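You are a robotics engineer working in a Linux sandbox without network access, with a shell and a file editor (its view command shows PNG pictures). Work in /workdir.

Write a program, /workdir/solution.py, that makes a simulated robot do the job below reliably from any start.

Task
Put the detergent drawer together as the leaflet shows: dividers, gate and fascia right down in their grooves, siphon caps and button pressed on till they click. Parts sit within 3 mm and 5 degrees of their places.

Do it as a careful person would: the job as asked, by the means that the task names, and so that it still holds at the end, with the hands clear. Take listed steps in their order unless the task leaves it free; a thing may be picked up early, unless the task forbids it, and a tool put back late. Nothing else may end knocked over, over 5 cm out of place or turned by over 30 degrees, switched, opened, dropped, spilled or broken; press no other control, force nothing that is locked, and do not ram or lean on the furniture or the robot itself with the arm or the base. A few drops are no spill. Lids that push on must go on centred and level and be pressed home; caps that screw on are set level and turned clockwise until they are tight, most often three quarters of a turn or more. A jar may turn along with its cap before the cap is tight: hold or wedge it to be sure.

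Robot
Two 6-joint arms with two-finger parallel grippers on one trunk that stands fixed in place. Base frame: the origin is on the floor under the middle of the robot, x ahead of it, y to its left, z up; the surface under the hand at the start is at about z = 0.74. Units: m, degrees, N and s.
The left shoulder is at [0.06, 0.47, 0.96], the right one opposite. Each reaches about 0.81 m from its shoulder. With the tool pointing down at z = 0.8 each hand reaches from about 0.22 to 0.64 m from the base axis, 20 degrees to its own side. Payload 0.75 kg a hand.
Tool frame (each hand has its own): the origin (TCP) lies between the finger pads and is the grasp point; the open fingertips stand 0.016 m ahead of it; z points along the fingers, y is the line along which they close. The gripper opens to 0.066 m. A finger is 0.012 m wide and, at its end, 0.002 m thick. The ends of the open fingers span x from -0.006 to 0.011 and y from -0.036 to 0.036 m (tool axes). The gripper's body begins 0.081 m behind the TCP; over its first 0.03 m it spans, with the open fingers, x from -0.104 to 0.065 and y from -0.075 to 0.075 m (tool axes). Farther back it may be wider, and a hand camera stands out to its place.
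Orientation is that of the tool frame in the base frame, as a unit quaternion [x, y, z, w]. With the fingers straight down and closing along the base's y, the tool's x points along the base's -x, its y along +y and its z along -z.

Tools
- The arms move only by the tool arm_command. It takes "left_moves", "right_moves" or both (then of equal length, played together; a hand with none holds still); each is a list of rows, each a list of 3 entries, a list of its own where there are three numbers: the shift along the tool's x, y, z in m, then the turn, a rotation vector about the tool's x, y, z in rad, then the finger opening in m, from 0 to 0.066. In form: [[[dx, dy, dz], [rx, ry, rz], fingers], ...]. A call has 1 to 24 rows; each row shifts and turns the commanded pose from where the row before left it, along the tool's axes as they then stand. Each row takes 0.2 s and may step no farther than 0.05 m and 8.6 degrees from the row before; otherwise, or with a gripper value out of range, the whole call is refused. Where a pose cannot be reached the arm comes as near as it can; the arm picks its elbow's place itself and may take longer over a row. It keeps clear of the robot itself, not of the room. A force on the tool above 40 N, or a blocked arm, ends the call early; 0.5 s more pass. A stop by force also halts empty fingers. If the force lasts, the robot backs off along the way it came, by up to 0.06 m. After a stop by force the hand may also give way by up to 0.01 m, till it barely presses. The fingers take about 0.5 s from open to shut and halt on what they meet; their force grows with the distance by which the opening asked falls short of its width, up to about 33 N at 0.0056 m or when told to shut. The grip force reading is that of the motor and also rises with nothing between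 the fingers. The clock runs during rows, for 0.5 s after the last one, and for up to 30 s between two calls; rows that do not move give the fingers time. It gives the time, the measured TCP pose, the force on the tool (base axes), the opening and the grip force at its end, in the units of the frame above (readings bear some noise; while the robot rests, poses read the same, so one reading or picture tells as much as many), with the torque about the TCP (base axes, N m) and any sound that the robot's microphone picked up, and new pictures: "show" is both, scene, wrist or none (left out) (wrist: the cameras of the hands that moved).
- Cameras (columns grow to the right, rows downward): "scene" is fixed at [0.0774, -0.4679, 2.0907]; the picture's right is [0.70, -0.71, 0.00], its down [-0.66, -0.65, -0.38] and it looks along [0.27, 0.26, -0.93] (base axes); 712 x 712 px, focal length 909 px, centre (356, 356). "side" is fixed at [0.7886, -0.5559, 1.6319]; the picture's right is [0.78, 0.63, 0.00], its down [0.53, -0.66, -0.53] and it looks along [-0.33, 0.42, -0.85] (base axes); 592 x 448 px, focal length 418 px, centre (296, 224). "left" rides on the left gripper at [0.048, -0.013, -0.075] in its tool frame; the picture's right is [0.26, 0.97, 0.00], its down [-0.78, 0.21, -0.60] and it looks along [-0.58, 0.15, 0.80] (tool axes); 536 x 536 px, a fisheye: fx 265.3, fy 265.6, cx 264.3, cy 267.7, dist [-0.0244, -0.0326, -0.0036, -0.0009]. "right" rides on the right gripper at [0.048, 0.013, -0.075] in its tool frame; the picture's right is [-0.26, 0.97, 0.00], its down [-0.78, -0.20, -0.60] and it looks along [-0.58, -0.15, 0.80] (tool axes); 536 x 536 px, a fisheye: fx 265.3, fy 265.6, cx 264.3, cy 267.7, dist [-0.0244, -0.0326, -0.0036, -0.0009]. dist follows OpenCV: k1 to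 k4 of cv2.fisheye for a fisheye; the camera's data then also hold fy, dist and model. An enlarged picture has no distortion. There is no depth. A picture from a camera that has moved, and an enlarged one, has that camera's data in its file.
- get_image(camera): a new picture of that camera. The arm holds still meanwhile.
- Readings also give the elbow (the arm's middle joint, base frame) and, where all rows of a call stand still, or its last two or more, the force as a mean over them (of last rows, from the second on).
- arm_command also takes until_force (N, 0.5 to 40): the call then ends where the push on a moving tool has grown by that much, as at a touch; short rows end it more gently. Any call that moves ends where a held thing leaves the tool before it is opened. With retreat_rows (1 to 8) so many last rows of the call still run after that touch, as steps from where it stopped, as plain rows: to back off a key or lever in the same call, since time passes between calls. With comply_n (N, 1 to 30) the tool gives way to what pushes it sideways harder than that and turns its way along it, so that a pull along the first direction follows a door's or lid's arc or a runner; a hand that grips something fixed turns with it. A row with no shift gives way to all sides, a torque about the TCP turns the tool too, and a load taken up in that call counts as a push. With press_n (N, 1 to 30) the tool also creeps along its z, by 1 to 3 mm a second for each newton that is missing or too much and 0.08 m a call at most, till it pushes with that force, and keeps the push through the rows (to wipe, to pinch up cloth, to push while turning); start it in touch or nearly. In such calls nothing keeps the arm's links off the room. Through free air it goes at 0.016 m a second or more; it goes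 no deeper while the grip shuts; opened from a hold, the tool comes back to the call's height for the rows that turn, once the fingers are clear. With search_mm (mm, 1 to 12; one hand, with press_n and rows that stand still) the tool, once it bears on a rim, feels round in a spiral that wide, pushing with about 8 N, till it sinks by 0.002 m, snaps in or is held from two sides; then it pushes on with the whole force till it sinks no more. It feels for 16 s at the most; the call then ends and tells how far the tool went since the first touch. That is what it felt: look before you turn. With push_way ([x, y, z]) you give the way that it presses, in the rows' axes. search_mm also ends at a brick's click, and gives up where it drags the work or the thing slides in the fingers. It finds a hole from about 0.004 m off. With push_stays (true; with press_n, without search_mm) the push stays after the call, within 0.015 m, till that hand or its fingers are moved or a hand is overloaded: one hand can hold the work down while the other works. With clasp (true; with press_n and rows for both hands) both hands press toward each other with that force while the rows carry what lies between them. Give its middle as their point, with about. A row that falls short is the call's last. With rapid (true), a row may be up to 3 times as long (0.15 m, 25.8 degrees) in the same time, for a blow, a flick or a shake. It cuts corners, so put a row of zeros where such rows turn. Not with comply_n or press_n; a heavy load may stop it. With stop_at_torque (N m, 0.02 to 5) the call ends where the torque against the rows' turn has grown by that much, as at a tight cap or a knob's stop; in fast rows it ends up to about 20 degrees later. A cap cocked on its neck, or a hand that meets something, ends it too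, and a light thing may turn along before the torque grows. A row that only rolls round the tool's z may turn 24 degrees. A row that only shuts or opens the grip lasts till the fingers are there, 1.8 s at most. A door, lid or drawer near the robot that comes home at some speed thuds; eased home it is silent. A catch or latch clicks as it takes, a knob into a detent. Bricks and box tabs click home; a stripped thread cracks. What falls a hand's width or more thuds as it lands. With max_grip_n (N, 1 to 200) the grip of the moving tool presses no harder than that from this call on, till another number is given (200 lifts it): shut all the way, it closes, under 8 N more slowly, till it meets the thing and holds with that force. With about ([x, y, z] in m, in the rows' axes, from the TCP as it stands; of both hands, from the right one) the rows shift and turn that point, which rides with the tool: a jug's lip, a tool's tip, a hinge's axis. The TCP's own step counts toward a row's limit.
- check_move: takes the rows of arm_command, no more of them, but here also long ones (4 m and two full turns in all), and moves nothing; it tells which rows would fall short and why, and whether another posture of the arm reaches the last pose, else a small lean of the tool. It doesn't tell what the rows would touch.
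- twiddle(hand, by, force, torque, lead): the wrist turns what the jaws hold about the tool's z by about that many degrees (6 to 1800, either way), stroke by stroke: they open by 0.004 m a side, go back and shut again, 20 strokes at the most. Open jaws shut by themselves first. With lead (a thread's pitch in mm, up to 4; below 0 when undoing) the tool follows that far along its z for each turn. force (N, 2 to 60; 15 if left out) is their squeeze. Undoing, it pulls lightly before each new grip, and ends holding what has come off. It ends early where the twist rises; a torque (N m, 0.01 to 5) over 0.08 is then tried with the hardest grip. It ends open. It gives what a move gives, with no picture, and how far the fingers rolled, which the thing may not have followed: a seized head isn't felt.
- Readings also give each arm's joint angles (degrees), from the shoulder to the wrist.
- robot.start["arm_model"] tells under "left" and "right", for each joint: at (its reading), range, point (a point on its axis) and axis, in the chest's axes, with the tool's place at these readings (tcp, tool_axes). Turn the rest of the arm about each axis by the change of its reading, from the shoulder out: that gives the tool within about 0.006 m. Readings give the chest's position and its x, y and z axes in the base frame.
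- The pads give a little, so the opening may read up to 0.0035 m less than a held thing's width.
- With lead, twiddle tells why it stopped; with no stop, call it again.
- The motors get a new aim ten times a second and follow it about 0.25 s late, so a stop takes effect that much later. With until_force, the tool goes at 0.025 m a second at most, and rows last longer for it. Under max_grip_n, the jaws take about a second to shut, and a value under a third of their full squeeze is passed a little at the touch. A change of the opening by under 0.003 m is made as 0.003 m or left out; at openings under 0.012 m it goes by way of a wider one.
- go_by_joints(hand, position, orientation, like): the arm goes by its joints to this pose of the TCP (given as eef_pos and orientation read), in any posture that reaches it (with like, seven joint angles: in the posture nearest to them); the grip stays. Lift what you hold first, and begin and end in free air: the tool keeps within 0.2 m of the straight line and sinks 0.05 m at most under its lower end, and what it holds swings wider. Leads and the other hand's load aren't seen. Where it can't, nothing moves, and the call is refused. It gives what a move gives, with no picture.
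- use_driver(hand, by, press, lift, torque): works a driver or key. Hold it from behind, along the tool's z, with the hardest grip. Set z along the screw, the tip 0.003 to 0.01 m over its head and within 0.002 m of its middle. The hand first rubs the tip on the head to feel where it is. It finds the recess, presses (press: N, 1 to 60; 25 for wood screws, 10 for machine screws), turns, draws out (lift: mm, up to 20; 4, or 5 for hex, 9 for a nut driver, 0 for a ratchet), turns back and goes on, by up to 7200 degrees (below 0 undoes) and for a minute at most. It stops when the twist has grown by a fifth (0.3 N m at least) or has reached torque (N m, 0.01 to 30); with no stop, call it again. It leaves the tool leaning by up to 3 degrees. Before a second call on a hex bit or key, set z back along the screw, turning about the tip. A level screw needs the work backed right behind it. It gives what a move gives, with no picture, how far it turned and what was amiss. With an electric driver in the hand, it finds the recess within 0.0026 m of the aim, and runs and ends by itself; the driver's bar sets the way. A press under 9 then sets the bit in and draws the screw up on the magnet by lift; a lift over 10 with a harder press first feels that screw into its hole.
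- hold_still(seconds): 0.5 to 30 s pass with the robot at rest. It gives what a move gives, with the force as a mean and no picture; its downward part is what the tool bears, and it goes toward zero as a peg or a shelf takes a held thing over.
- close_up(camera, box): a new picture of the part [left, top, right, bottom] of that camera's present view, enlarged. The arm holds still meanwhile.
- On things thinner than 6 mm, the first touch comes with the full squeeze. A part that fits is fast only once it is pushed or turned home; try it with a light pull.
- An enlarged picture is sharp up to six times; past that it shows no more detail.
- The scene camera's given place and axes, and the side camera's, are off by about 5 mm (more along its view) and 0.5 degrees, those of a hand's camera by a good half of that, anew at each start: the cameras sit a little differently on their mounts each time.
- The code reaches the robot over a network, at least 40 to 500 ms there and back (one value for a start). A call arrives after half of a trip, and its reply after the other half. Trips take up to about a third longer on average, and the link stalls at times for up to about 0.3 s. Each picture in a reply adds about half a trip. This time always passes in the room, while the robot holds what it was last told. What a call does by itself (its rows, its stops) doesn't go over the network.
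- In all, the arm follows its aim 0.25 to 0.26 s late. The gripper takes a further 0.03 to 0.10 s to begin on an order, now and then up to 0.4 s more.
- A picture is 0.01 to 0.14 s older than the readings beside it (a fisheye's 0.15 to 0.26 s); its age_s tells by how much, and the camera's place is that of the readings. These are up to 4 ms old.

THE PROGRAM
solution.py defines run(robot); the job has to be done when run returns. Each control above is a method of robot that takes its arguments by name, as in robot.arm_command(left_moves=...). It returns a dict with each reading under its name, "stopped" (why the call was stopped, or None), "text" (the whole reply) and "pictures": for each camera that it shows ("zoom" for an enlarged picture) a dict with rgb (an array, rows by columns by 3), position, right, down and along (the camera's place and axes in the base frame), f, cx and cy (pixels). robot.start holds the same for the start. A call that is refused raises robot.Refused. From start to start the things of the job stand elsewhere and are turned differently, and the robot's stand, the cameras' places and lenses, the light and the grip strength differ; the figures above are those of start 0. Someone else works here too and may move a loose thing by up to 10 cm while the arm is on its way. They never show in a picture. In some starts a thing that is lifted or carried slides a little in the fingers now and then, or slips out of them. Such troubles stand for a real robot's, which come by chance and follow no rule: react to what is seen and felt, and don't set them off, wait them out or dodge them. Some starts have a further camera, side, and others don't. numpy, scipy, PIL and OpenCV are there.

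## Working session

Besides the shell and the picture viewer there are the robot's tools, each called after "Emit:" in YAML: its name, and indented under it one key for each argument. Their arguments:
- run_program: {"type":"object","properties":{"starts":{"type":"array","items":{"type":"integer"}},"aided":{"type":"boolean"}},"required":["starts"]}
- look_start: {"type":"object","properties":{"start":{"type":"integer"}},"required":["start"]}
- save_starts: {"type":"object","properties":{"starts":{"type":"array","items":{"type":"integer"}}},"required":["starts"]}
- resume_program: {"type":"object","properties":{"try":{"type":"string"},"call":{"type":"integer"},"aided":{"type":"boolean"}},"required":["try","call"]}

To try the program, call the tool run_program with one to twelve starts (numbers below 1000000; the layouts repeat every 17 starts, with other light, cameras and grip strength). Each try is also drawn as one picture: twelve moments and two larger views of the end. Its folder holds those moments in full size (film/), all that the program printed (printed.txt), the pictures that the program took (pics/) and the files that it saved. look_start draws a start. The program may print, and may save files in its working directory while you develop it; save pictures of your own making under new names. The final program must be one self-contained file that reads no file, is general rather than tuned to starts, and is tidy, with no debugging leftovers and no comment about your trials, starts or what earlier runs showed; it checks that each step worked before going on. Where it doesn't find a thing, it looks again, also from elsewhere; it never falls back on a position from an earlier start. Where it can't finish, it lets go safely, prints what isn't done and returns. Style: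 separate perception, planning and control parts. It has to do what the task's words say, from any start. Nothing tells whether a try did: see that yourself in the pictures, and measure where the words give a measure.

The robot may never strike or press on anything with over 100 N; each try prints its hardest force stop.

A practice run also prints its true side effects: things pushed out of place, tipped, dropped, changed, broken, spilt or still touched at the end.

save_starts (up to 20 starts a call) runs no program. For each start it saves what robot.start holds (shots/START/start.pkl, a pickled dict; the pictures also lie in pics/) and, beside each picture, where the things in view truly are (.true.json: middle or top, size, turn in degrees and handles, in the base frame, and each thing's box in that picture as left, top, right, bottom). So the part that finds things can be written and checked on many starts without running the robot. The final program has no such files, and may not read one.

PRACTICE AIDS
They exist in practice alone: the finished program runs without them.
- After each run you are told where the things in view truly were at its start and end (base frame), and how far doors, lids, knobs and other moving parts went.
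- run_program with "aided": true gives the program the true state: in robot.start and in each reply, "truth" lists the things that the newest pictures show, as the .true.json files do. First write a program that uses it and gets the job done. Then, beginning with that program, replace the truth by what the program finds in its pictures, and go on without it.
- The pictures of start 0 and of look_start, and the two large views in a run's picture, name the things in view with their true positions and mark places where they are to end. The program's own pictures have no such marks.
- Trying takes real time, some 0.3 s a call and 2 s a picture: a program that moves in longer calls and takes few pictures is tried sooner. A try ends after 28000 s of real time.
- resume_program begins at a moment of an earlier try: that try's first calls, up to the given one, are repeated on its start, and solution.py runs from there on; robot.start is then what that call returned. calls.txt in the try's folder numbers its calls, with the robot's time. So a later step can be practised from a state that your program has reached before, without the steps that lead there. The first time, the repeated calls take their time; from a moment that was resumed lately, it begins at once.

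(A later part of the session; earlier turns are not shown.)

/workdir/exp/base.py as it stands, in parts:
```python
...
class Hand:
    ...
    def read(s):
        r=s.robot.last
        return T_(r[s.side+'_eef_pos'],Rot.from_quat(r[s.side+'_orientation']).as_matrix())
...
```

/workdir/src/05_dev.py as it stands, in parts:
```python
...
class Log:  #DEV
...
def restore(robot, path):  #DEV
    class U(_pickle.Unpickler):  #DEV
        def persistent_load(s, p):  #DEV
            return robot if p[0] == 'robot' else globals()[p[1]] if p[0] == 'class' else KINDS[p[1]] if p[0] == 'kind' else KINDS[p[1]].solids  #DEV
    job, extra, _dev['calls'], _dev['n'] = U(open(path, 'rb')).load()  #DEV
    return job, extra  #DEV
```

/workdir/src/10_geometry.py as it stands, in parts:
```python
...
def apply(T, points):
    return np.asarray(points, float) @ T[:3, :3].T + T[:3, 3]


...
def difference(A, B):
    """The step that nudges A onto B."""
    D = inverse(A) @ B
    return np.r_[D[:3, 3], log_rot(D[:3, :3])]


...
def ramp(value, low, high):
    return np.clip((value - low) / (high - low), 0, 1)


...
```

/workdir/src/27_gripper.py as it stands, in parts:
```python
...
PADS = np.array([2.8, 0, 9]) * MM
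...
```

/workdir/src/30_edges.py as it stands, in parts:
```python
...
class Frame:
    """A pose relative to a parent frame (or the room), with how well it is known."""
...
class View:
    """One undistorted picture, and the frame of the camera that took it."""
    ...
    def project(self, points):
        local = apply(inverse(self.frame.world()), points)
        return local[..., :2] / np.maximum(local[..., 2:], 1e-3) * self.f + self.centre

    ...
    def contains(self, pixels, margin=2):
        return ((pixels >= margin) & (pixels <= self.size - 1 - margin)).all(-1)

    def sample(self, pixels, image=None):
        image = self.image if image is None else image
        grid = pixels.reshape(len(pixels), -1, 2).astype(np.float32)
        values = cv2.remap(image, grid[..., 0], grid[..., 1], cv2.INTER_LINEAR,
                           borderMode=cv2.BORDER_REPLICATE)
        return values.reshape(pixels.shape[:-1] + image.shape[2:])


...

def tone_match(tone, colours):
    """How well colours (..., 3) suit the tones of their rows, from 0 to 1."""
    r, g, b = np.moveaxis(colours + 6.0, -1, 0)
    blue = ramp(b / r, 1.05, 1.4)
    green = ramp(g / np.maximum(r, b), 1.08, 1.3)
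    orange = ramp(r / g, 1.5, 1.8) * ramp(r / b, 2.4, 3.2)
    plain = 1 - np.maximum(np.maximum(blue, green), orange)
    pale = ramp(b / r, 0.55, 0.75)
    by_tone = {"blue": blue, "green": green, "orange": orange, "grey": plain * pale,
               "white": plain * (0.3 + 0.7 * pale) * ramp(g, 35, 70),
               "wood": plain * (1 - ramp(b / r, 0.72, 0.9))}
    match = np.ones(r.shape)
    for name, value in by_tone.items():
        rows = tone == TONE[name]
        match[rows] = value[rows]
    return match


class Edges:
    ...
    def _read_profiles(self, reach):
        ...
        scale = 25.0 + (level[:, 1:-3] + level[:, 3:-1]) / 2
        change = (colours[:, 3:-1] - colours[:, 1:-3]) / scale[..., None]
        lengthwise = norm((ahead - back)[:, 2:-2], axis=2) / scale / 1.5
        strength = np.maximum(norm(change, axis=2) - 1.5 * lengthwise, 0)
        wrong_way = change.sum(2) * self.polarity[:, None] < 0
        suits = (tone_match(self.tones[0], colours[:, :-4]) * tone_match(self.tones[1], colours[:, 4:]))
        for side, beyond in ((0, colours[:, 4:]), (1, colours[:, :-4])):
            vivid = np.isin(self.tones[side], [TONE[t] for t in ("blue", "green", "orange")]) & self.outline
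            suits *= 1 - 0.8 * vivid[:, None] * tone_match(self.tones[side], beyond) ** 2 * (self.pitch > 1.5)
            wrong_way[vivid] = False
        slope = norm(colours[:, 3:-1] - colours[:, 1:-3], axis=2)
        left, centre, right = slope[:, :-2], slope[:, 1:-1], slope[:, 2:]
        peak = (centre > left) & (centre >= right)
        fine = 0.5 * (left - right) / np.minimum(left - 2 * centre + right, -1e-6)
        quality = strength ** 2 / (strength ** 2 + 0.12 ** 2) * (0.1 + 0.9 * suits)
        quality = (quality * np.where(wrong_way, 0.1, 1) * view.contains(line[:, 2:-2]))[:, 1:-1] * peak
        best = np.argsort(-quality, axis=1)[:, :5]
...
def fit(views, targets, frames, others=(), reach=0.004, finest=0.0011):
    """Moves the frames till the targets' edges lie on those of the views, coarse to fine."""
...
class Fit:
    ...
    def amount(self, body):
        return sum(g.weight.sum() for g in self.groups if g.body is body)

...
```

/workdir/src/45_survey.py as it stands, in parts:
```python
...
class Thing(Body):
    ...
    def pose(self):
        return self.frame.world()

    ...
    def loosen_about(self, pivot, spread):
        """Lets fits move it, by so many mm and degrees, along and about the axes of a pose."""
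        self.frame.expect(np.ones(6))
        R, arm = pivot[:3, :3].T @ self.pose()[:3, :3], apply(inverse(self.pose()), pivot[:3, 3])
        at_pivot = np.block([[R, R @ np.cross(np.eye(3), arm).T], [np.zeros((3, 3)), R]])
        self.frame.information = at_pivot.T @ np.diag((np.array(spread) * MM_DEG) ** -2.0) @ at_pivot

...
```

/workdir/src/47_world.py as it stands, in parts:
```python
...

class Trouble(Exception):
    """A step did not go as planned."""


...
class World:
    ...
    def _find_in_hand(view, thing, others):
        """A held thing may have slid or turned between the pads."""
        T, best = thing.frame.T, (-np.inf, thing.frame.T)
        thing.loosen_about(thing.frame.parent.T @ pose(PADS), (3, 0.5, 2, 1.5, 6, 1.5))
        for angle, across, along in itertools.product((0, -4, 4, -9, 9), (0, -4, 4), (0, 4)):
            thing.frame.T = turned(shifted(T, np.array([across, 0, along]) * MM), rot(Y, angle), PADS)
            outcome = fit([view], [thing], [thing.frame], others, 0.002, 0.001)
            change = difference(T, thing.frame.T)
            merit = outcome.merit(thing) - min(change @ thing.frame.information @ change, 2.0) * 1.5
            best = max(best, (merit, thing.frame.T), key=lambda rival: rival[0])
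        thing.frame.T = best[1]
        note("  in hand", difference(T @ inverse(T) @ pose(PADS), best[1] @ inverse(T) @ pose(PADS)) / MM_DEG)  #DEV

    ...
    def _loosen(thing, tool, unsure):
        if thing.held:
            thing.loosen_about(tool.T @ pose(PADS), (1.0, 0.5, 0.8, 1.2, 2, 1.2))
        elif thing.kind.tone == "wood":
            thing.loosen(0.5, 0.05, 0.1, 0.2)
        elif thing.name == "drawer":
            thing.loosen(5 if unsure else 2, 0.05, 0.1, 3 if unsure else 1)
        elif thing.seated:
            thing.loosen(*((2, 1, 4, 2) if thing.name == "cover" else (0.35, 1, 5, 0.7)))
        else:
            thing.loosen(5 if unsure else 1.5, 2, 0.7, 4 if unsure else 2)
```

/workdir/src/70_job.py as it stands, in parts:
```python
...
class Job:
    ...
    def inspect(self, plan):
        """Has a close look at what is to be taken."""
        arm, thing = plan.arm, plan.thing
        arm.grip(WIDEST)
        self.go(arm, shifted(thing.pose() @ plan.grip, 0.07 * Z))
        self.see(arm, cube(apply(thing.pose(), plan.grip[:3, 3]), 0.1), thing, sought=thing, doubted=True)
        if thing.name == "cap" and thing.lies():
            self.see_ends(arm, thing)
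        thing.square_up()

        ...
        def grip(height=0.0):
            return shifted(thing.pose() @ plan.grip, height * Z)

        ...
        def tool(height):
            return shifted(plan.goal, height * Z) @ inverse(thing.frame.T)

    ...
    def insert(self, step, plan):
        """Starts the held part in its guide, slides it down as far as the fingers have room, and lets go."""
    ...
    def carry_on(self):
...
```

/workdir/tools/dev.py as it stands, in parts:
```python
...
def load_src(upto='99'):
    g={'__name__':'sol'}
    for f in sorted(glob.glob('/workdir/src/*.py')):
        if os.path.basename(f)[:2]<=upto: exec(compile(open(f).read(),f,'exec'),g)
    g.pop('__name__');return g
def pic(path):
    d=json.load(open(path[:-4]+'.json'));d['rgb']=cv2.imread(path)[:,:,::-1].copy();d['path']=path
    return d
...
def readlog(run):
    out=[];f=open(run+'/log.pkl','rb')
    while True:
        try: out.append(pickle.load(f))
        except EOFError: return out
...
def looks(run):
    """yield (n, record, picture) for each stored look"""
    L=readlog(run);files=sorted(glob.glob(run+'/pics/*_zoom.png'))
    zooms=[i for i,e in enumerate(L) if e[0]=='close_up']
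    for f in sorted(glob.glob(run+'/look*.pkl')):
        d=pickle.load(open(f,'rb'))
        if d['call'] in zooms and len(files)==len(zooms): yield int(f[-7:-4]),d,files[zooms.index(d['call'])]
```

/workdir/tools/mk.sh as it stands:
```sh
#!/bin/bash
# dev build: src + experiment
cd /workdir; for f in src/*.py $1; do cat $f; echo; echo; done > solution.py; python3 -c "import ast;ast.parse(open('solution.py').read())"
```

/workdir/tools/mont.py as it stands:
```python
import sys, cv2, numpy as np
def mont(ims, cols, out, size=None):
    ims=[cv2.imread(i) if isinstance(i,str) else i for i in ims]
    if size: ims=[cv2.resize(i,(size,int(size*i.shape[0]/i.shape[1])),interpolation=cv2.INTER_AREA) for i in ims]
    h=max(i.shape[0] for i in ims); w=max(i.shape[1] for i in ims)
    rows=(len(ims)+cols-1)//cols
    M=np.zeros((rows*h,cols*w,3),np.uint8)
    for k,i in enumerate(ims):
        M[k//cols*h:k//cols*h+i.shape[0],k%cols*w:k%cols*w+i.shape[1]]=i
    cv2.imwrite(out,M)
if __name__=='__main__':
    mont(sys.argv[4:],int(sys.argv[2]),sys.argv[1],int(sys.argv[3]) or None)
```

Emit:
resume_program:
  try: "runs/027_start8"
  call: 229

```text
start 8: the program ran to its end; ended at 890 s after 196 calls; force stops 0; side effects: none; picture: runs/028_start8/film.png
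truly, at the start (base frame, m): detergent drawer middle [0.449, -0.004, 0.764], turned -99.0 degrees; long divider middle [0.477, -0.29, 0.771], turned -88.0 degrees; short divider middle [0.42, 0.249, 0.771], turned -89.0 degrees; short divider middle [0.421, 0.184, 0.771], turned -89.0 degrees; liquid gate middle [0.31, 0.215, 0.776], turned -89.0 degrees; softener cover middle [0.393, -0.221, 0.759], turned 90.0 degrees; drawer fascia middle [0.369, 0.316, 0.784], turned -89.0 degrees; siphon cap middle [0.295, -0.18, 0.757], turned -47.0 degrees; siphon cap middle [0.296, -0.282, 0.757], turned 143.0 degrees; release button middle [0.404, -0.403, 0.757], turned -68.0 degrees; divider board middle [0.37, 0.254, 0.75], turned -89.0 degrees; drawer leaflet middle [0.679, 0.007, 0.873], turned -92.0 degrees; yellow t-shirt middle [0.625, 0.514, 0.775], its own corners (two of the hem, then the upper outer ends) [[0.63, 0.594, 0.742], [0.648, 0.518, 0.741], [0.527, 0.497, 0.741], [0.698, 0.574, 0.743]], the middle of its top edge [0.572, 0.422, 0.742], 17% lying open; siphon board middle [0.392, -0.293, 0.751], turned -88.0 degrees
truly, at the end (base frame, m): detergent drawer middle [0.298, -0.008, 0.764], turned -90.0 degrees; long divider middle [0.297, -0.008, 0.766], turned -90.0 degrees; short divider middle [0.325, 0.028, 0.766], turned -90.0 degrees; short divider middle [0.326, -0.046, 0.766], turned 90.0 degrees; liquid gate middle [0.269, 0.002, 0.771], turned -89.0 degrees; softener cover middle [0.325, -0.047, 0.792], turned -90.0 degrees; drawer fascia middle [0.369, 0.316, 0.784], turned -89.0 degrees; siphon cap middle [0.326, -0.009, 0.766], turned -89.0 degrees; siphon cap middle [0.326, -0.083, 0.766], turned -126.0 degrees; release button middle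 [0.404, -0.403, 0.757], turned -69.0 degrees
the button is not where it was
the button is not where it was
the button is not where it was
the button is not where it was
the button is not where it was
the button is not where it was
done [True, True, True, True, True, True, True, False, False]
```

```bash
cd /workdir && grep -v "  aim\|find" runs/028_start8/notes.txt | cut -c1-200 | head -120; ls runs/028_start8 | tr '\n' ' ' | cut -c1-1500
```

```text
[229 485s] next cap -14.5 -10.4 best -10.3
[233 499s] look 69 [-0.06 -0.13  0.22  0.38  0.48 -0.11] sipho:0.78 cover:0.62 cap:0.68 butto:0.39 long :0.00
[235 502s] look 70 [ 0.21 -0.18  0.09  0.01 -0.04 -0.01] drawe:0.66 sipho:0.89 cover:0.64 cap:0.66 butto:0.43
[235 502s] cap end 0 0.96 0.69
[237 505s] look 71 [ 0.26 -0.25 -0.23 -0.05  0.01  0.08] drawe:0.78 sipho:0.86 cover:0.69 cap:0.68 butto:0.38
[237 505s] cap end 0 0.97 0.8
[237 505s] take cap right -1.31 lean 4.0 [11.   0.  26.2] 0.016 0.013000000000000001
[241 513s] look 72 [-0.31 -0.35 -0.18 -0.1   0.18 -0.13] sipho:0.69 cap:0.69 butto:0.45
[243 516s] look 73 [-0.01 -0.39  0.18 -0.19  0.11  0.  ] sipho:0.74 cap:0.69 butto:0.37
[247 525s] gripped [-0.54  1.08  0.53] 0.015
[249 528s]   in hand [-0.41  0.   -1.34 -0.08  2.01 -1.36]
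[249 528s] look 74 [ 0.46 -0.31  0.22 -0.29 -0.4   0.08] sipho:0.83 cap:0.61
[249 528s] set down at [ 0.58 -0.31  0.75] [1. 0. 0.]
[251 534s]   in hand [-0.14  0.08  0.03  0.    0.85  0.39]
[251 534s] look 75 [ 0.13  0.09  4.5  -1.24  0.46  0.4 ] sipho:0.69 cap:0.69
[257 545s] look 76 [-0.13  0.15  1.13 -0.42 -0.01  0.21] sipho:0.70 cap:0.71
[257 545s] next cap -5.1 -5.0 best -4.6
[261 559s] look 77 [-0.43  0.46  0.18  0.09  0.01 -0.33] sipho:0.69 cover:0.60
[261 559s] take cap right -3.56 lean 38.0 [ 7.02 -0.   37.92] 0.016 0.013000000000000001
[265 566s] look 78 [-1.18  0.44  1.39  0.95 -0.72  0.77] sipho:0.73 cap:0.75
[267 569s] look 79 [-0.11 -0.04 -0.13 -0.11  0.15 -0.15] drawe:0.10 divid:0.56 sipho:0.50 cover:0.61 cap:0.67 butto:0.00
[273 583s] gripped [-1.13  0.57  1.09] 0.0147
[278 596s]   in hand [ 7.48 -0.04 -3.39 -1.26  0.5   1.6 ]
[278 596s] look 80 [-1.3  -0.61  0.11  0.32 -0.1  -0.21] drawe:0.64 divid:0.83 gate:0.69 cap:0.68 long :0.69 short:0.73
[278 596s] rel [ 7.25 -4.33 31.66  7.25 -4.33 31.66] 10.4
[278 596s] checkpoint hover
[280 600s] look 81 [-0.45 -0.18 -0.04 -0.04 -0.03  0.08] drawe:0.61 divid:0.74 gate:0.57 cap:0.64 long :0.74 short:0.71
[280 600s] rel [ 0.61  3.47 10.13  0.61  3.47 10.13] 5.0
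[284 608s] look 82 [ 0.1  -0.08  0.11  0.14 -0.04 -0.06] drawe:0.59 divid:0.65 gate:0.59 cap:0.58 long :0.67 short:0.73
[284 608s] rel [-0.48  0.04  2.85 -0.48  0.04  2.85] 0.7
[286 611s]   in hand [-2.03 -0.44  2.68 -0.16 -2.65 -0.46]
[286 611s] look 83 [-0.03  0.03  0.07  0.01  0.   -0.08] drawe:0.58 divid:0.55 cap:0.64 long :0.72
[286 611s] rel [-5.05  0.88 -6.36 -5.05  0.88 -6.36] 7.2
[289 617s]   in hand [ 1.77  0.46 -2.35 -0.05  3.24  0.23]
[289 617s] look 84 [-0.51 -0.33 -0.04  0.08 -0.05  0.07] drawe:0.62 divid:0.87 gate:0.66 cap:0.64 long :0.70 short:0.74
[289 617s] rel [ 4.67 -0.46 35.29  4.67 -0.46 35.29] 6.7
[291 620s] look 85 [ 0.04 -0.11 -0.14  0.06 -0.07  0.03] drawe:0.61 divid:0.74 gate:0.58 cap:0.70 long :0.68 short:0.74
[291 620s] rel [-0.5  -0.34  9.5  -0.5  -0.34  9.5 ] 0.7
[295 628s] look 86 [-0.1   0.06  0.    0.06  0.11 -0.02] drawe:0.59 divid:0.64 gate:0.60 cap:0.63 long :0.69 short:0.73
[295 628s] rel [-0.15  0.11  2.52 -0.15  0.11  2.52] 0.2
[297 631s]   in hand [ 0.28 -0.09 -0.7  -0.24 -0.48  0.19]
[297 631s] look 87 [ 0.07  0.08 -0.02 -0.03 -0.    0.  ] drawe:0.58 divid:0.57 gate:0.52 cap:0.65 long :0.66
[297 631s] rel [ 0.3   0.23 -4.98  0.3   0.23 -4.98] 0.4
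[299 634s]   in hand [-0.41 -0.12 -0.39  0.   -2.32 -0.16]
[299 634s] look 88 [-0.02 -0.05  0.04  0.03  0.07 -0.03] drawe:0.54
[299 634s] rel [ -1.05   0.56 -18.46  -1.05   0.56 -18.46] 1.5
[299 634s] down 0.009640598108944243 [-0.5  0.4 -2.1]
[301 639s] checkpoint released
[302 639s] look 89 [-0.15 -0.12  0.03  0.11 -0.04  0.  ] drawe:0.65 divid:0.74 gate:0.65 cap:0.57 long :0.65 fasci:0.45 short:0.49 short:0.73
[302 639s] off seat cap 0.57 [-0.14  0.22  1.48] 1.5356588875592105
[306 649s] look 90 [-1.28 -0.58 -0.78  0.02  0.26  0.07] drawe:0.73 sipho:0.80 cover:0.71 cap:0.43 cap:0.47 long :0.54 short:0.54 short:0.49
[306 649s] off seat cap 0.43 [-0.16 -0.01  1.15] 1.1834632073917575
[308 653s] look 91 [-0.01 -0.51 -0.1   0.05 -0.07 -0.03] drawe:0.77 sipho:0.87 cover:0.69 cap:0.38 cap:0.47 long :0.53 short:0.62 short:0.50
[310 659s] SOUND ['heard: snap']
[310 659s] pressed 9 0.0 [ 0.95  1.6  -5.92] [-0.25 -0.51 10.39]
[314 664s] look 92 [-0.26  0.24 -0.17 -0.02  0.03  0.07] drawe:0.76 sipho:0.79 cover:0.71 cap:0.46 cap:0.51 long :0.53 short:0.51 short:0.49
[314 664s] off seat cap 0.46 [-0.03  0.    0.05] 0.058372118532872
[314 664s] checkpoint done cap
[314 664s] next cover -2.2 -2.2 best -2.0
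[317 672s] look 93 [ 0.02 -0.45 -0.03 -0.04 -0.09 -0.01] drawe:0.73 sipho:0.78 cover:0.84 cap:0.43 butto:0.42 long :0.58 short:0.67
[317 672s] take cover right -2.14 lean 23.0 [-6.99  0.   25.55] 0.0056 0.013000000000000001
[320 678s] look 94 [-0.74 -0.18  0.52  0.14  0.33 -0.09] sipho:0.75 cover:0.80
[322 680s] look 95 [ 0.65  0.28  0.47  0.02 -0.37  0.06] sipho:0.76 cover:0.76
[324 685s] gripped [-0.   -0.42 -1.1 ] 0.0047
[326 688s]   in hand [ 0.25 -0.08  0.16 -0.03  0.04  0.11]
[326 688s] look 96 [-0.3   0.22 -0.58 -0.18  0.04  0.07] sipho:0.79 cover:0.87
[329 699s]   in hand [-0.19 -0.23  0.88 -0.07  0.31 -0.01]
[329 699s] look 97 [ 1.34  0.52 -0.79 -0.15  0.02 -0.04] drawe:0.64 divid:0.34 cover:0.68 gate:0.39 long :0.61
[329 699s] rel [-0.05  0.79 36.47 -0.05  0.84 37.24] 0.8
[329 699s] checkpoint hover
[331 703s] look 98 [ 0.09 -0.06 -0.04  0.12  0.01  0.02] drawe:0.67 cover:0.72 gate:0.53 long :0.55
[331 703s] rel [-0.41  0.75  8.01 -0.4   1.07  8.82] 1.0
[333 706s] look 99 [ 0.03 -0.05  0.04  0.07 -0.03  0.02] drawe:0.67 cover:0.68 gate:0.56 long :0.49
[333 706s] rel [-0.31 -0.53  4.8  -0.31 -0.64  4.33] 0.6
[335 708s]   in hand [ 0.13  0.13 -0.89 -0.19 -0.34 -0.06]
[335 708s] look 100 [-0.06  0.02  0.15  0.2   0.04  0.08] drawe:0.65 cover:0.78 gate:0.53 long :0.46
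[335 708s] rel [ 0.48 -0.85 -3.38  0.48 -0.61 -4.63] 0.8
[337 711s]   in hand [ 0.01 -0.02  0.09  0.05 -0.03  0.07]
[337 711s] look 101 [-0.06  0.01  0.15  0.1   0.07  0.04] drawe:0.68 cover:0.72 gate:0.53 long :0.46
[337 711s] rel [-0.27 -0.94 -4.8  -0.27 -0.66 -4.87] 0.9
[337 711s] down -0.002589910663606365 [-2.2 -2.3 -0.9]
[339 717s] checkpoint released
[340 717s] look 102 [-0.19 -0.23 -0.57 -0.07 -0.11 -0.24] drawe:0.64 divid:0.23 sipho:0.55 cover:0.64 gate:0.44 long :0.44
[340 717s] off seat cover 0.64 [0.41 0.   2.34] 2.9876937222294564
[344 726s] look 103 [ 0.86  0.44 -0.58 -0.11  0.04 -0.3 ] drawe:0.70 sipho:0.83 cover:0.74 gate:0.50 long :0.33
[344 726s] off seat cover 0.74 [-0.44 -0.69  0.69] 1.1633701516193597
[346 730s] look 104 [ 0.19  0.42 -0.36  0.05 -0.1  -0.06] drawe:0.76 sipho:0.80 cover:0.73 gate:0.45 long :0.15
[348 736s] pressed 6 0.0 [ 0.93  1.52 -5.18] [ 0.14 -0.16  8.  ]
[352 741s] look 105 [-0.05 -0.28  0.19  0.03  0.03 -0.09] drawe:0.75 sipho:0.82 cover:0.78 gate:0.47 long :0.49
[352 741s] off seat cover 0.78 [ 0.33 -0.7   0.14] 0.40392828775159123
[352 741s] checkpoint done cover
[352 741s] next button -3.3 -3.3 best -2.7
[356 751s] look 106 [ 0.5  -1.13  1.26 -0.35 -0.19 -0.01] sipho:0.66 butto:0.04
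[356 751s] TROUBLE the button is not where it was
[356 751s] checkpoint trouble
[365 759s] survey [('drawer', np.float64(0.61)), ('cover', 0.0), ('gate', 0.0), ('cap', 0.0), ('cap', 0.0), ('long divider', 0.0), ('short divider', 0.0), ('short divider', 0.0), ('siphon board', np.f
[365 759s] next button -3.9 -3.8 best -2.9
[368 777s] look 107 [ 0.53 -0.33  1.17 -0.35 -0.29 -0.08] sipho:0.61 butto:0.09
[368 777s] TROUBLE the button is not where it was
[368 777s] checkpoint trouble
[377 785s] survey [('drawer', np.float64(0.61)), ('cover', 0.0), ('gate', 0.0), ('cap', 0.0), ('cap', 0.0), ('long divider', 0.0), ('short divider', 0.0), ('short divider', 0.0), ('siphon board', np.f
[377 785s] next button -3.9 -3.8 best -2.9
[380 802s] look 108 [ 0.26 -0.13  0.77 -0.21 -0.15 -0.  ] sipho:0.60 butto:0.10
[380 802s] TROUBLE the button is not where it was
[380 802s] checkpoint trouble
[389 810s] survey [('drawer', np.float64(0.61)), ('cover', 0.0), ('gate', 0.0), ('cap', 0.0), ('cap', 0.0), ('long divider', 0.0), ('short divider', 0.0), ('short divider', 0.0), ('siphon board', np.f
[389 810s] next button -3.9 -3.8 best -2.9
[392 828s] look 109 [-0.54  0.    0.96 -0.1  -0.35 -0.01] sipho:0.59 butto:0.04
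[392 828s] TROUBLE the button is not where it was
[392 828s] checkpoint trouble
[401 836s] survey [('drawer', np.float64(0.61)), ('cover', 0.0), ('gate', 0.0), ('cap', 0.0), ('cap', 0.0), ('long divider', 0.0), ('short divider', 0.0), ('short divider', 0.0), ('siphon board', np.f
[401 836s] next button -3.8 -3.7 best -2.8
[404 852s] look 110 [ 0.09 -0.25  1.16 -0.19 -0.32  0.01] sipho:0.63 butto:0.11
[404 852s] TROUBLE the button is not where it was
[404 852s] checkpoint trouble
[413 860s] survey [('drawer', np.float64(0.61)), ('cover', 0.0), ('gate', 0.0), ('cap', 0.0), ('cap', 0.0), ('long divider', 0.0), ('short divider', 0.0), ('short divider', 0.0), ('siphon board', np.f
[413 860s] next button -3.9 -3.7 best -2.8
[416 877s] look 111 [ 0.27 -0.34  0.94 -0.15 -0.31 -0.05] sipho:0.63 butto:0.05
[416 877s] TROUBLE the button is not where it was
[416 877s] checkpoint trouble
calls.txt film film.png log.pkl look069.jpg look069.pkl look070.jpg look070.pkl look071.jpg look071.pkl look072.jpg look072.pkl look073.jpg look073.pkl look074.jpg look074.pkl look075.jpg look075.pkl look076.jpg look076.pkl look077.jpg look077.pkl look078.jpg look078.pkl look079.jpg look079.pkl look080.jpg look080.pkl look081.jpg look081.pkl look082.jpg look082.pkl look083.jpg look083.pkl look084.jpg look084.pkl look085.jpg look085.pkl look086.jpg look086.pkl look087.jpg look087.pkl look088.jpg look088.pkl look089.jpg look089.pkl look090.jpg look090.pkl look091.jpg look091.pkl look092.jpg look092.pkl look093.jpg look093.pkl look094.jpg look094.pkl look095.jpg look095.pkl look096.jpg look096.pkl look097.jpg look097.pkl look098.jpg look098.pkl look099.jpg look099.pkl look100.jpg look100.pkl look101.jpg look101.pkl look102.jpg look102.pkl look103.jpg look103.pkl look104.jpg look104.pkl look105.jpg look105.pkl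 look106.jpg look106.pkl look107.jpg look107.pkl look108.jpg look108.pkl look109.jpg look109.pkl look110.jpg look110.pkl look111.jpg look111.pkl notes.txt pics printed.txt solution.py state278.pkl state301.pkl state314.pkl state329.pkl state339.pkl state352.pkl state356.pkl state368.pkl state380.pkl state392.pkl state404.pkl state416.pkl 
```

```bash
cd /workdir && rm -f view/a.png; python3 tools/mont.py view/a.png 3 620 runs/028_start8/look{106,107,072,083,088,102}.jpg
```

```text
(no output)
```

View /workdir/view/a.png

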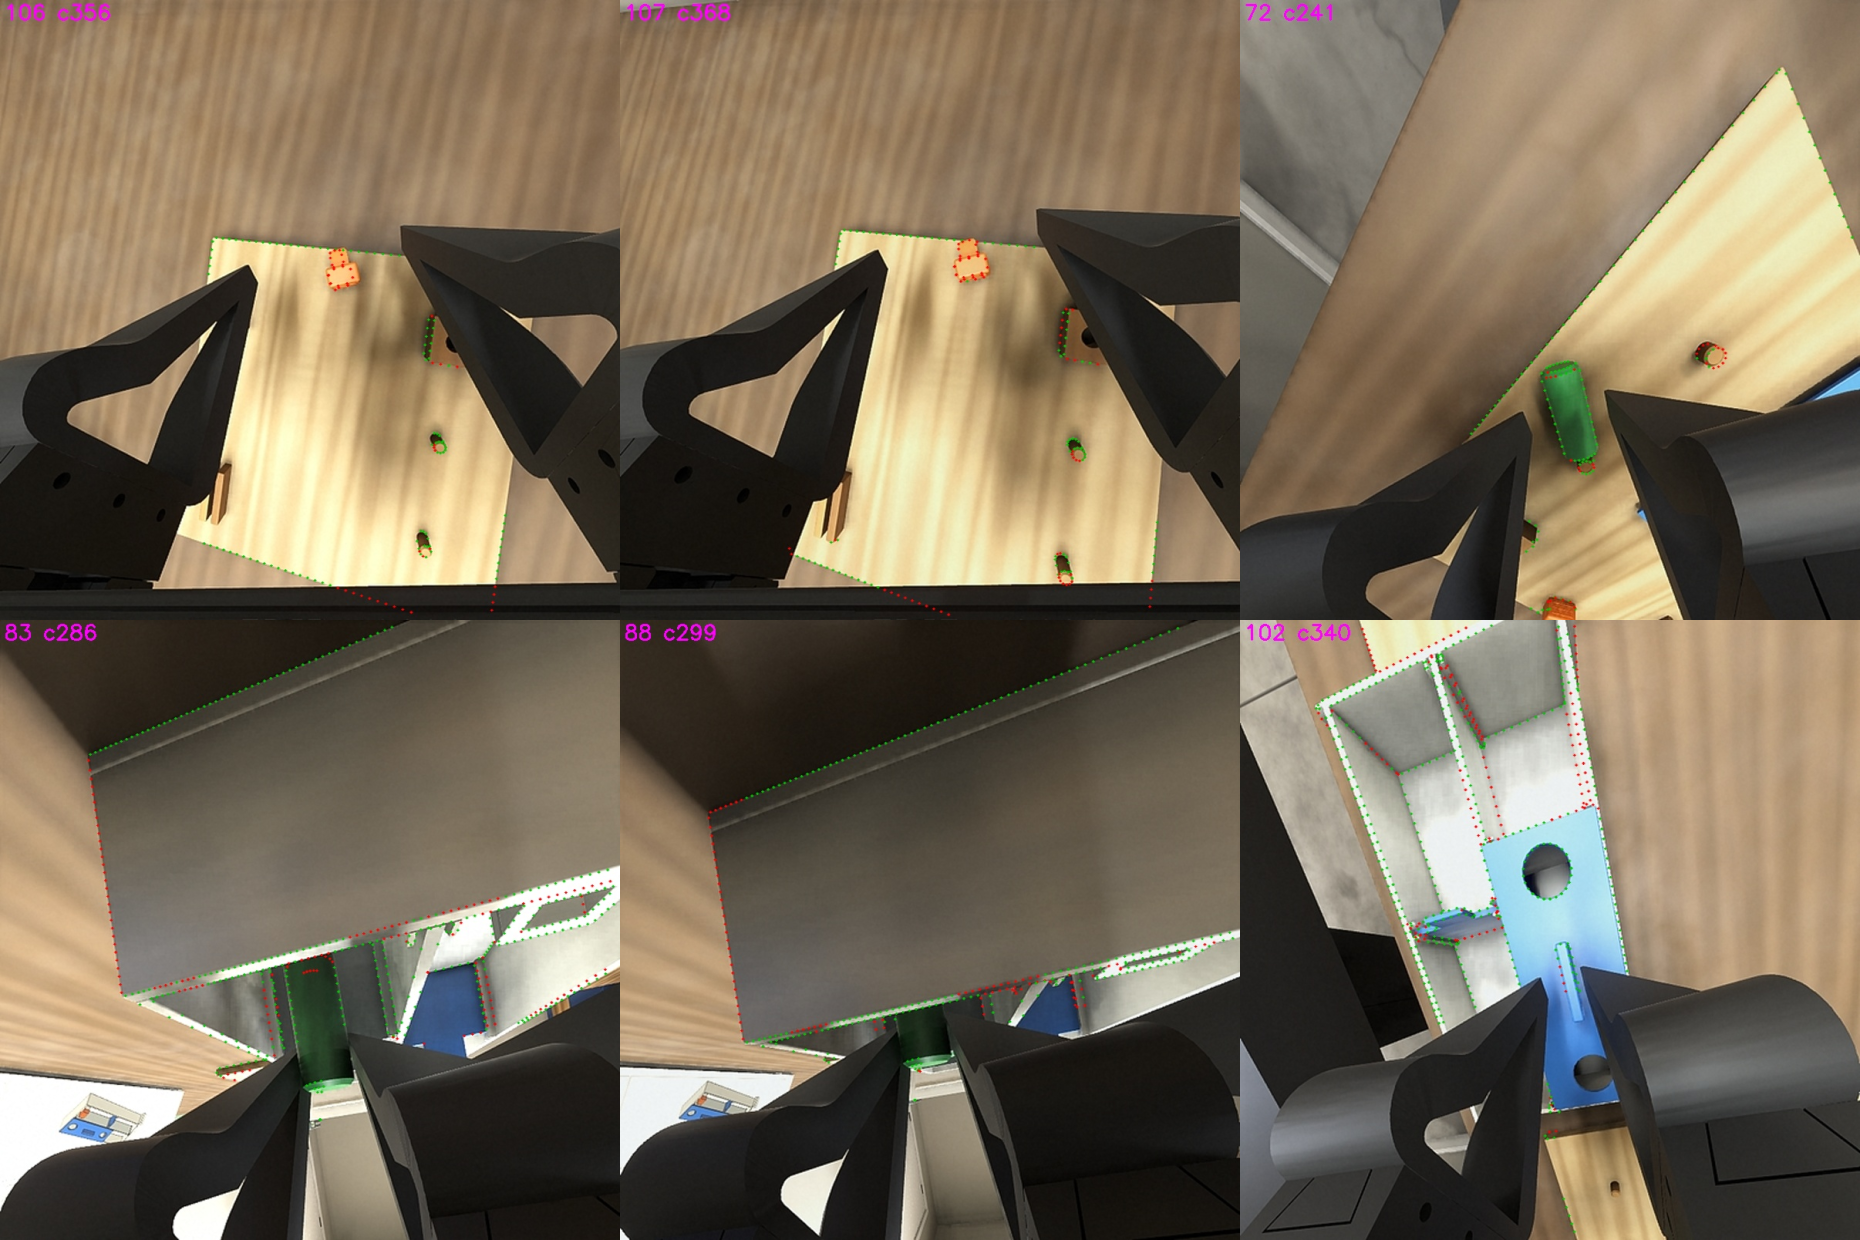

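```bash
cd /workdir && cat > exp/colb.py <<'E'
import sys;sys.path.insert(0,'tools')
from dev import *
globals().update(load_src('47'))
for run in sys.argv[1:]:
  for n,d,f in looks(run):
    v=View(pic(f),Frame(d['camera']))
    for name,T,h,s in d['things']:
        if name=='button':
            u=v.project(apply(T,np.array([[0,0,0.019],[0,0,0.006],[0,0.02,0.019],[0,-0.02,0.019]])))
            if v.contains(u).all(): print(n,v.sample(u[None])[0].round().astype(int).tolist())
E
python3 exp/colb.py runs/027_start8; ls runs/028_start8/pics | head -5;  ls runs/028_start8/pics/*zoom.png | wc -l; grep -c close_up runs/028_start8/calls.txt; head -3 runs/028_start8/calls.txt; tail -2 runs/028_start8/calls.txt
```

```text
1 [[254, 137, 48], [218, 104, 32], [192, 163, 115], [141, 114, 78]]
2 [[22, 21, 20], [22, 21, 21], [32, 32, 31], [20, 20, 21]]
3 [[22, 23, 22], [21, 21, 21], [35, 33, 30], [19, 18, 19]]
4 [[68, 37, 16], [19, 18, 17], [180, 152, 106], [16, 16, 16]]
6 [[26, 25, 22], [25, 24, 21], [30, 29, 25], [19, 19, 17]]
7 [[25, 25, 22], [25, 23, 20], [28, 27, 24], [24, 23, 21]]
56 [[30, 30, 29], [21, 21, 20], [33, 33, 32], [44, 45, 45]]
69 [[185, 85, 26], [244, 136, 45], [146, 119, 81], [192, 159, 107]]
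71 [[175, 77, 21], [243, 133, 43], [146, 119, 80], [188, 156, 104]]
72 [[159, 65, 16], [248, 140, 50], [166, 140, 98], [194, 160, 108]]
73 [[174, 73, 18], [253, 152, 55], [182, 154, 110], [209, 174, 116]]
77 [[19, 18, 13], [242, 144, 64], [20, 18, 15], [21, 19, 15]]
79 [[20, 18, 14], [198, 122, 65], [20, 18, 14], [21, 20, 16]]
81 [[18, 16, 13], [20, 18, 14], [18, 16, 13], [18, 17, 14]]
268_zoom.json
268_zoom.png
273_zoom.json
273_zoom.png
275_zoom.json
81
158
1 0.9 s go_by_joints
2 2.4 s arm_command
3 2.8 s close_up
424 889.0 s close_up
425 889.6 s close_up
```

```bash
cd /workdir && sed -i "s/    zooms=\[i for i,e in enumerate(L) if e\[0\]=='close_up'\]/    off=len(open(run+'\/calls.txt').readlines())-(len(L)-1);zooms=[i+off for i,e in enumerate(L) if e[0]=='close_up'];files=sorted(files,key=lambda f:int(os.path.basename(f).split('_')[0]))/" tools/dev.py && python3 exp/colb.py runs/028_start8 | tail -8
```

```text
(no output)
```

```bash
cd /workdir && python3 - <<'E'
import sys;sys.path.insert(0,'tools')
from dev import *
run='runs/028_start8'
L=readlog(run);print(len(L),len(open(run+'/calls.txt').readlines()),sum(e[0]=='close_up' for e in L),len(glob.glob(run+'/pics/*_zoom.png')))
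print(sorted(os.listdir(run+'/pics'))[:8], L[4][2].keys(), L[4][2]['pictures'], L[4][2]['text'][:300])
E
```

```text
197 425 80 81
['268_zoom.json', '268_zoom.png', '273_zoom.json', '273_zoom.png', '275_zoom.json', '275_zoom.png', '277_zoom.json', '277_zoom.png'] dict_keys(['stopped', 'text', '0.79 times; it has an f, cx and cy of its own', 'pictures']) {'zoom': {'position': array([ 0.256, -0.244,  0.91 ]), 'right': array([0.702, 0.712, 0.006]), 'down': array([ 0.565, -0.562,  0.604]), 'along': array([ 0.433, -0.42 , -0.797]), 'f': 210.8, 'cx': 268.9, 'cy': 350.0, 'age_s': 0.227}} 0.79 times; it has an f, cx and cy of its own
```

```bash
cd /workdir && python3 - <<'E'
s=open('tools/dev.py').read()
s=s.replace("files=sorted(files,key=lambda f:int(os.path.basename(f).split('_')[0]))","files=sorted(files,key=lambda f:int(os.path.basename(f).split('_')[0]))[-len(zooms):]")
open('tools/dev.py','w').write(s)
E
python3 exp/colb.py runs/028_start8 | tail -7
```

```text
105 [[157, 66, 17], [250, 160, 79], [105, 85, 60], [197, 164, 111]]
106 [[254, 205, 139], [254, 179, 95], [254, 207, 138], [253, 201, 134]]
107 [[239, 197, 130], [242, 174, 92], [177, 149, 107], [231, 203, 147]]
108 [[239, 197, 131], [240, 169, 88], [170, 142, 101], [227, 200, 145]]
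109 [[231, 191, 129], [232, 164, 86], [232, 190, 127], [230, 189, 127]]
110 [[244, 201, 134], [245, 174, 90], [165, 139, 98], [235, 207, 150]]
111 [[240, 198, 132], [240, 170, 89], [166, 139, 98], [231, 204, 148]]
```

```bash
cd /workdir && cat > tools/sub.py <<'E'
def sub(p,a,b,n=1):
    p='/workdir/src/'+p if '/' not in p else p
    s=open(p).read();assert s.count(a)>=1,(p,a);assert n==0 or s.count(a)==1,('many',p,a);open(p,'w').write(s.replace(a,b))
E
python3 - <<'E'
import sys;sys.path.insert(0,'tools')
from sub import sub
sub('30_edges.py','''def tone_match(tone, colours):
    """How well colours (..., 3) suit the tones of their rows, from 0 to 1."""''','''def tone_match(tone, colours, lenient=True):
    """How well colours (..., 3) suit the tones of their rows, from 0 to 1; glare washes them out."""''')
sub('30_edges.py','''    by_tone = {"blue": blue, "green": green, "orange": orange, "grey": plain * pale,
''','''    glare = lenient * ramp(colours.max(-1), 205, 230)
    by_tone = {"blue": np.maximum(blue, glare * ramp(b / r, 0.98, 1.08)),
               "green": np.maximum(green, glare * ramp(g / np.maximum(r, b), 1.0, 1.1)),
               "orange": np.maximum(orange, glare * ramp(r / g, 1.03, 1.12) * ramp(r / b, 1.25, 1.5)),
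               "grey": plain * pale,
''')
sub('30_edges.py','''tone_match(self.tones[side], beyond) ** 2''','''tone_match(self.tones[side], beyond, False) ** 2''')
sub('47_world.py','''        T, best = thing.frame.T, (-np.inf, thing.frame.T)
        thing.loosen_about(thing.frame.parent.T @ pose(PADS), (3, 0.5, 2, 1.5, 6, 1.5))
''','''        T, pads = thing.frame.T, thing.frame.parent.T @ pose(PADS)
        thing.loosen_about(pads, FIRM_GRIP)
        outcome = fit([view], [thing], [thing.frame], others, 0.002, 0.001)
        best = (outcome.merit(thing) + 2 + 0.05 * outcome.amount(thing), T)
        thing.frame.T = T
        thing.loosen_about(pads, (3, 0.5, 2, 1.5, 6, 1.5))
''')
sub('47_world.py','''            outcome = fit([view], [thing], [thing.frame], others, 0.002, 0.001)
            change = difference(T, thing.frame.T)
            merit = outcome.merit(thing) - min(change @ thing.frame.information @ change, 2.0) * 1.5
''','''            merit = fit([view], [thing], [thing.frame], others, 0.002, 0.001).merit(thing)
''')
sub('47_world.py','''thing.loosen_about(tool.T @ pose(PADS), (1.0, 0.5, 0.8, 1.2, 2, 1.2))''','''thing.loosen_about(tool.T @ pose(PADS), FIRM_GRIP)''')
sub('47_world.py','''class Trouble(Exception):''','''FIRM_GRIP = (1.0, 0.5, 0.8, 1.2, 2, 1.2)


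class Trouble(Exception):''')
sub('70_job.py','''plan.grip[:3, 3]), 0.1), thing, sought=thing, doubted=True)''','''plan.grip[:3, 3]), 0.07), thing, sought=thing, doubted=True)''')
E
cat > tools/rs.sh <<'E'
#!/bin/bash
# rs.sh RUN CALL : build a solution that resumes from a checkpoint
cat > /workdir/exp/r.py <<F
def run(robot):
    robot=Log(robot);J,ex=restore(robot,'/workdir/runs/$1/state$(printf %03d $2).pkl')
    ${3:-pass}
    J.carry_on()
F
/workdir/tools/mk.sh exp/r.py
E
chmod +x tools/rs.sh; tools/rs.sh 028_start8 352
```

```text
(no output)
```

Emit:
resume_program:
  try: "runs/028_start8"
  call: 352

```text
start 8: the program ran to its end; ended at 1381 s after 337 calls; force stops 1, the hardest at 40 N; side effects: dd key is still touched; picture: runs/029_start8/film.png
truly, at the start (base frame, m): detergent drawer middle [0.449, -0.004, 0.764], turned -99.0 degrees; long divider middle [0.477, -0.29, 0.771], turned -88.0 degrees; short divider middle [0.42, 0.249, 0.771], turned -89.0 degrees; short divider middle [0.421, 0.184, 0.771], turned -89.0 degrees; liquid gate middle [0.31, 0.215, 0.776], turned -89.0 degrees; softener cover middle [0.393, -0.221, 0.759], turned 90.0 degrees; drawer fascia middle [0.369, 0.316, 0.784], turned -89.0 degrees; siphon cap middle [0.295, -0.18, 0.757], turned -47.0 degrees; siphon cap middle [0.296, -0.282, 0.757], turned 143.0 degrees; release button middle [0.404, -0.403, 0.757], turned -68.0 degrees; divider board middle [0.37, 0.254, 0.75], turned -89.0 degrees; drawer leaflet middle [0.679, 0.007, 0.873], turned -92.0 degrees; yellow t-shirt middle [0.625, 0.514, 0.775], its own corners (two of the hem, then the upper outer ends) [[0.63, 0.594, 0.742], [0.648, 0.518, 0.741], [0.527, 0.497, 0.741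], [0.698, 0.574, 0.743]], the middle of its top edge [0.572, 0.422, 0.742], 17% lying open; siphon board middle [0.392, -0.293, 0.751], turned -88.0 degrees
truly, at the end (base frame, m): detergent drawer middle [0.316, 0.029, 0.764], turned -88.0 degrees; long divider middle [0.316, 0.029, 0.766], turned -88.0 degrees; short divider middle [0.343, 0.066, 0.766], turned -88.0 degrees; short divider middle [0.346, -0.008, 0.766], turned 92.0 degrees; liquid gate middle [0.288, 0.039, 0.771], turned -88.0 degrees; softener cover middle [0.34, -0.016, 0.798], turned -90.0 degrees; drawer fascia middle [0.369, 0.318, 0.784], turned -89.0 degrees; siphon cap middle [0.344, 0.029, 0.766], turned -88.0 degrees; siphon cap middle [0.356, -0.028, 0.779], turned -54.0 degrees; release button middle [0.055, -0.243, 1.046], turned -88.0 degrees
the button does not enter its guide
the button does not enter its guide
the button does not enter its guide
the button does not enter its guide
there is no way to get the button to its place
there is no way to get the button to its place
done [True, True, True, True, True, True, True, False, False]
```

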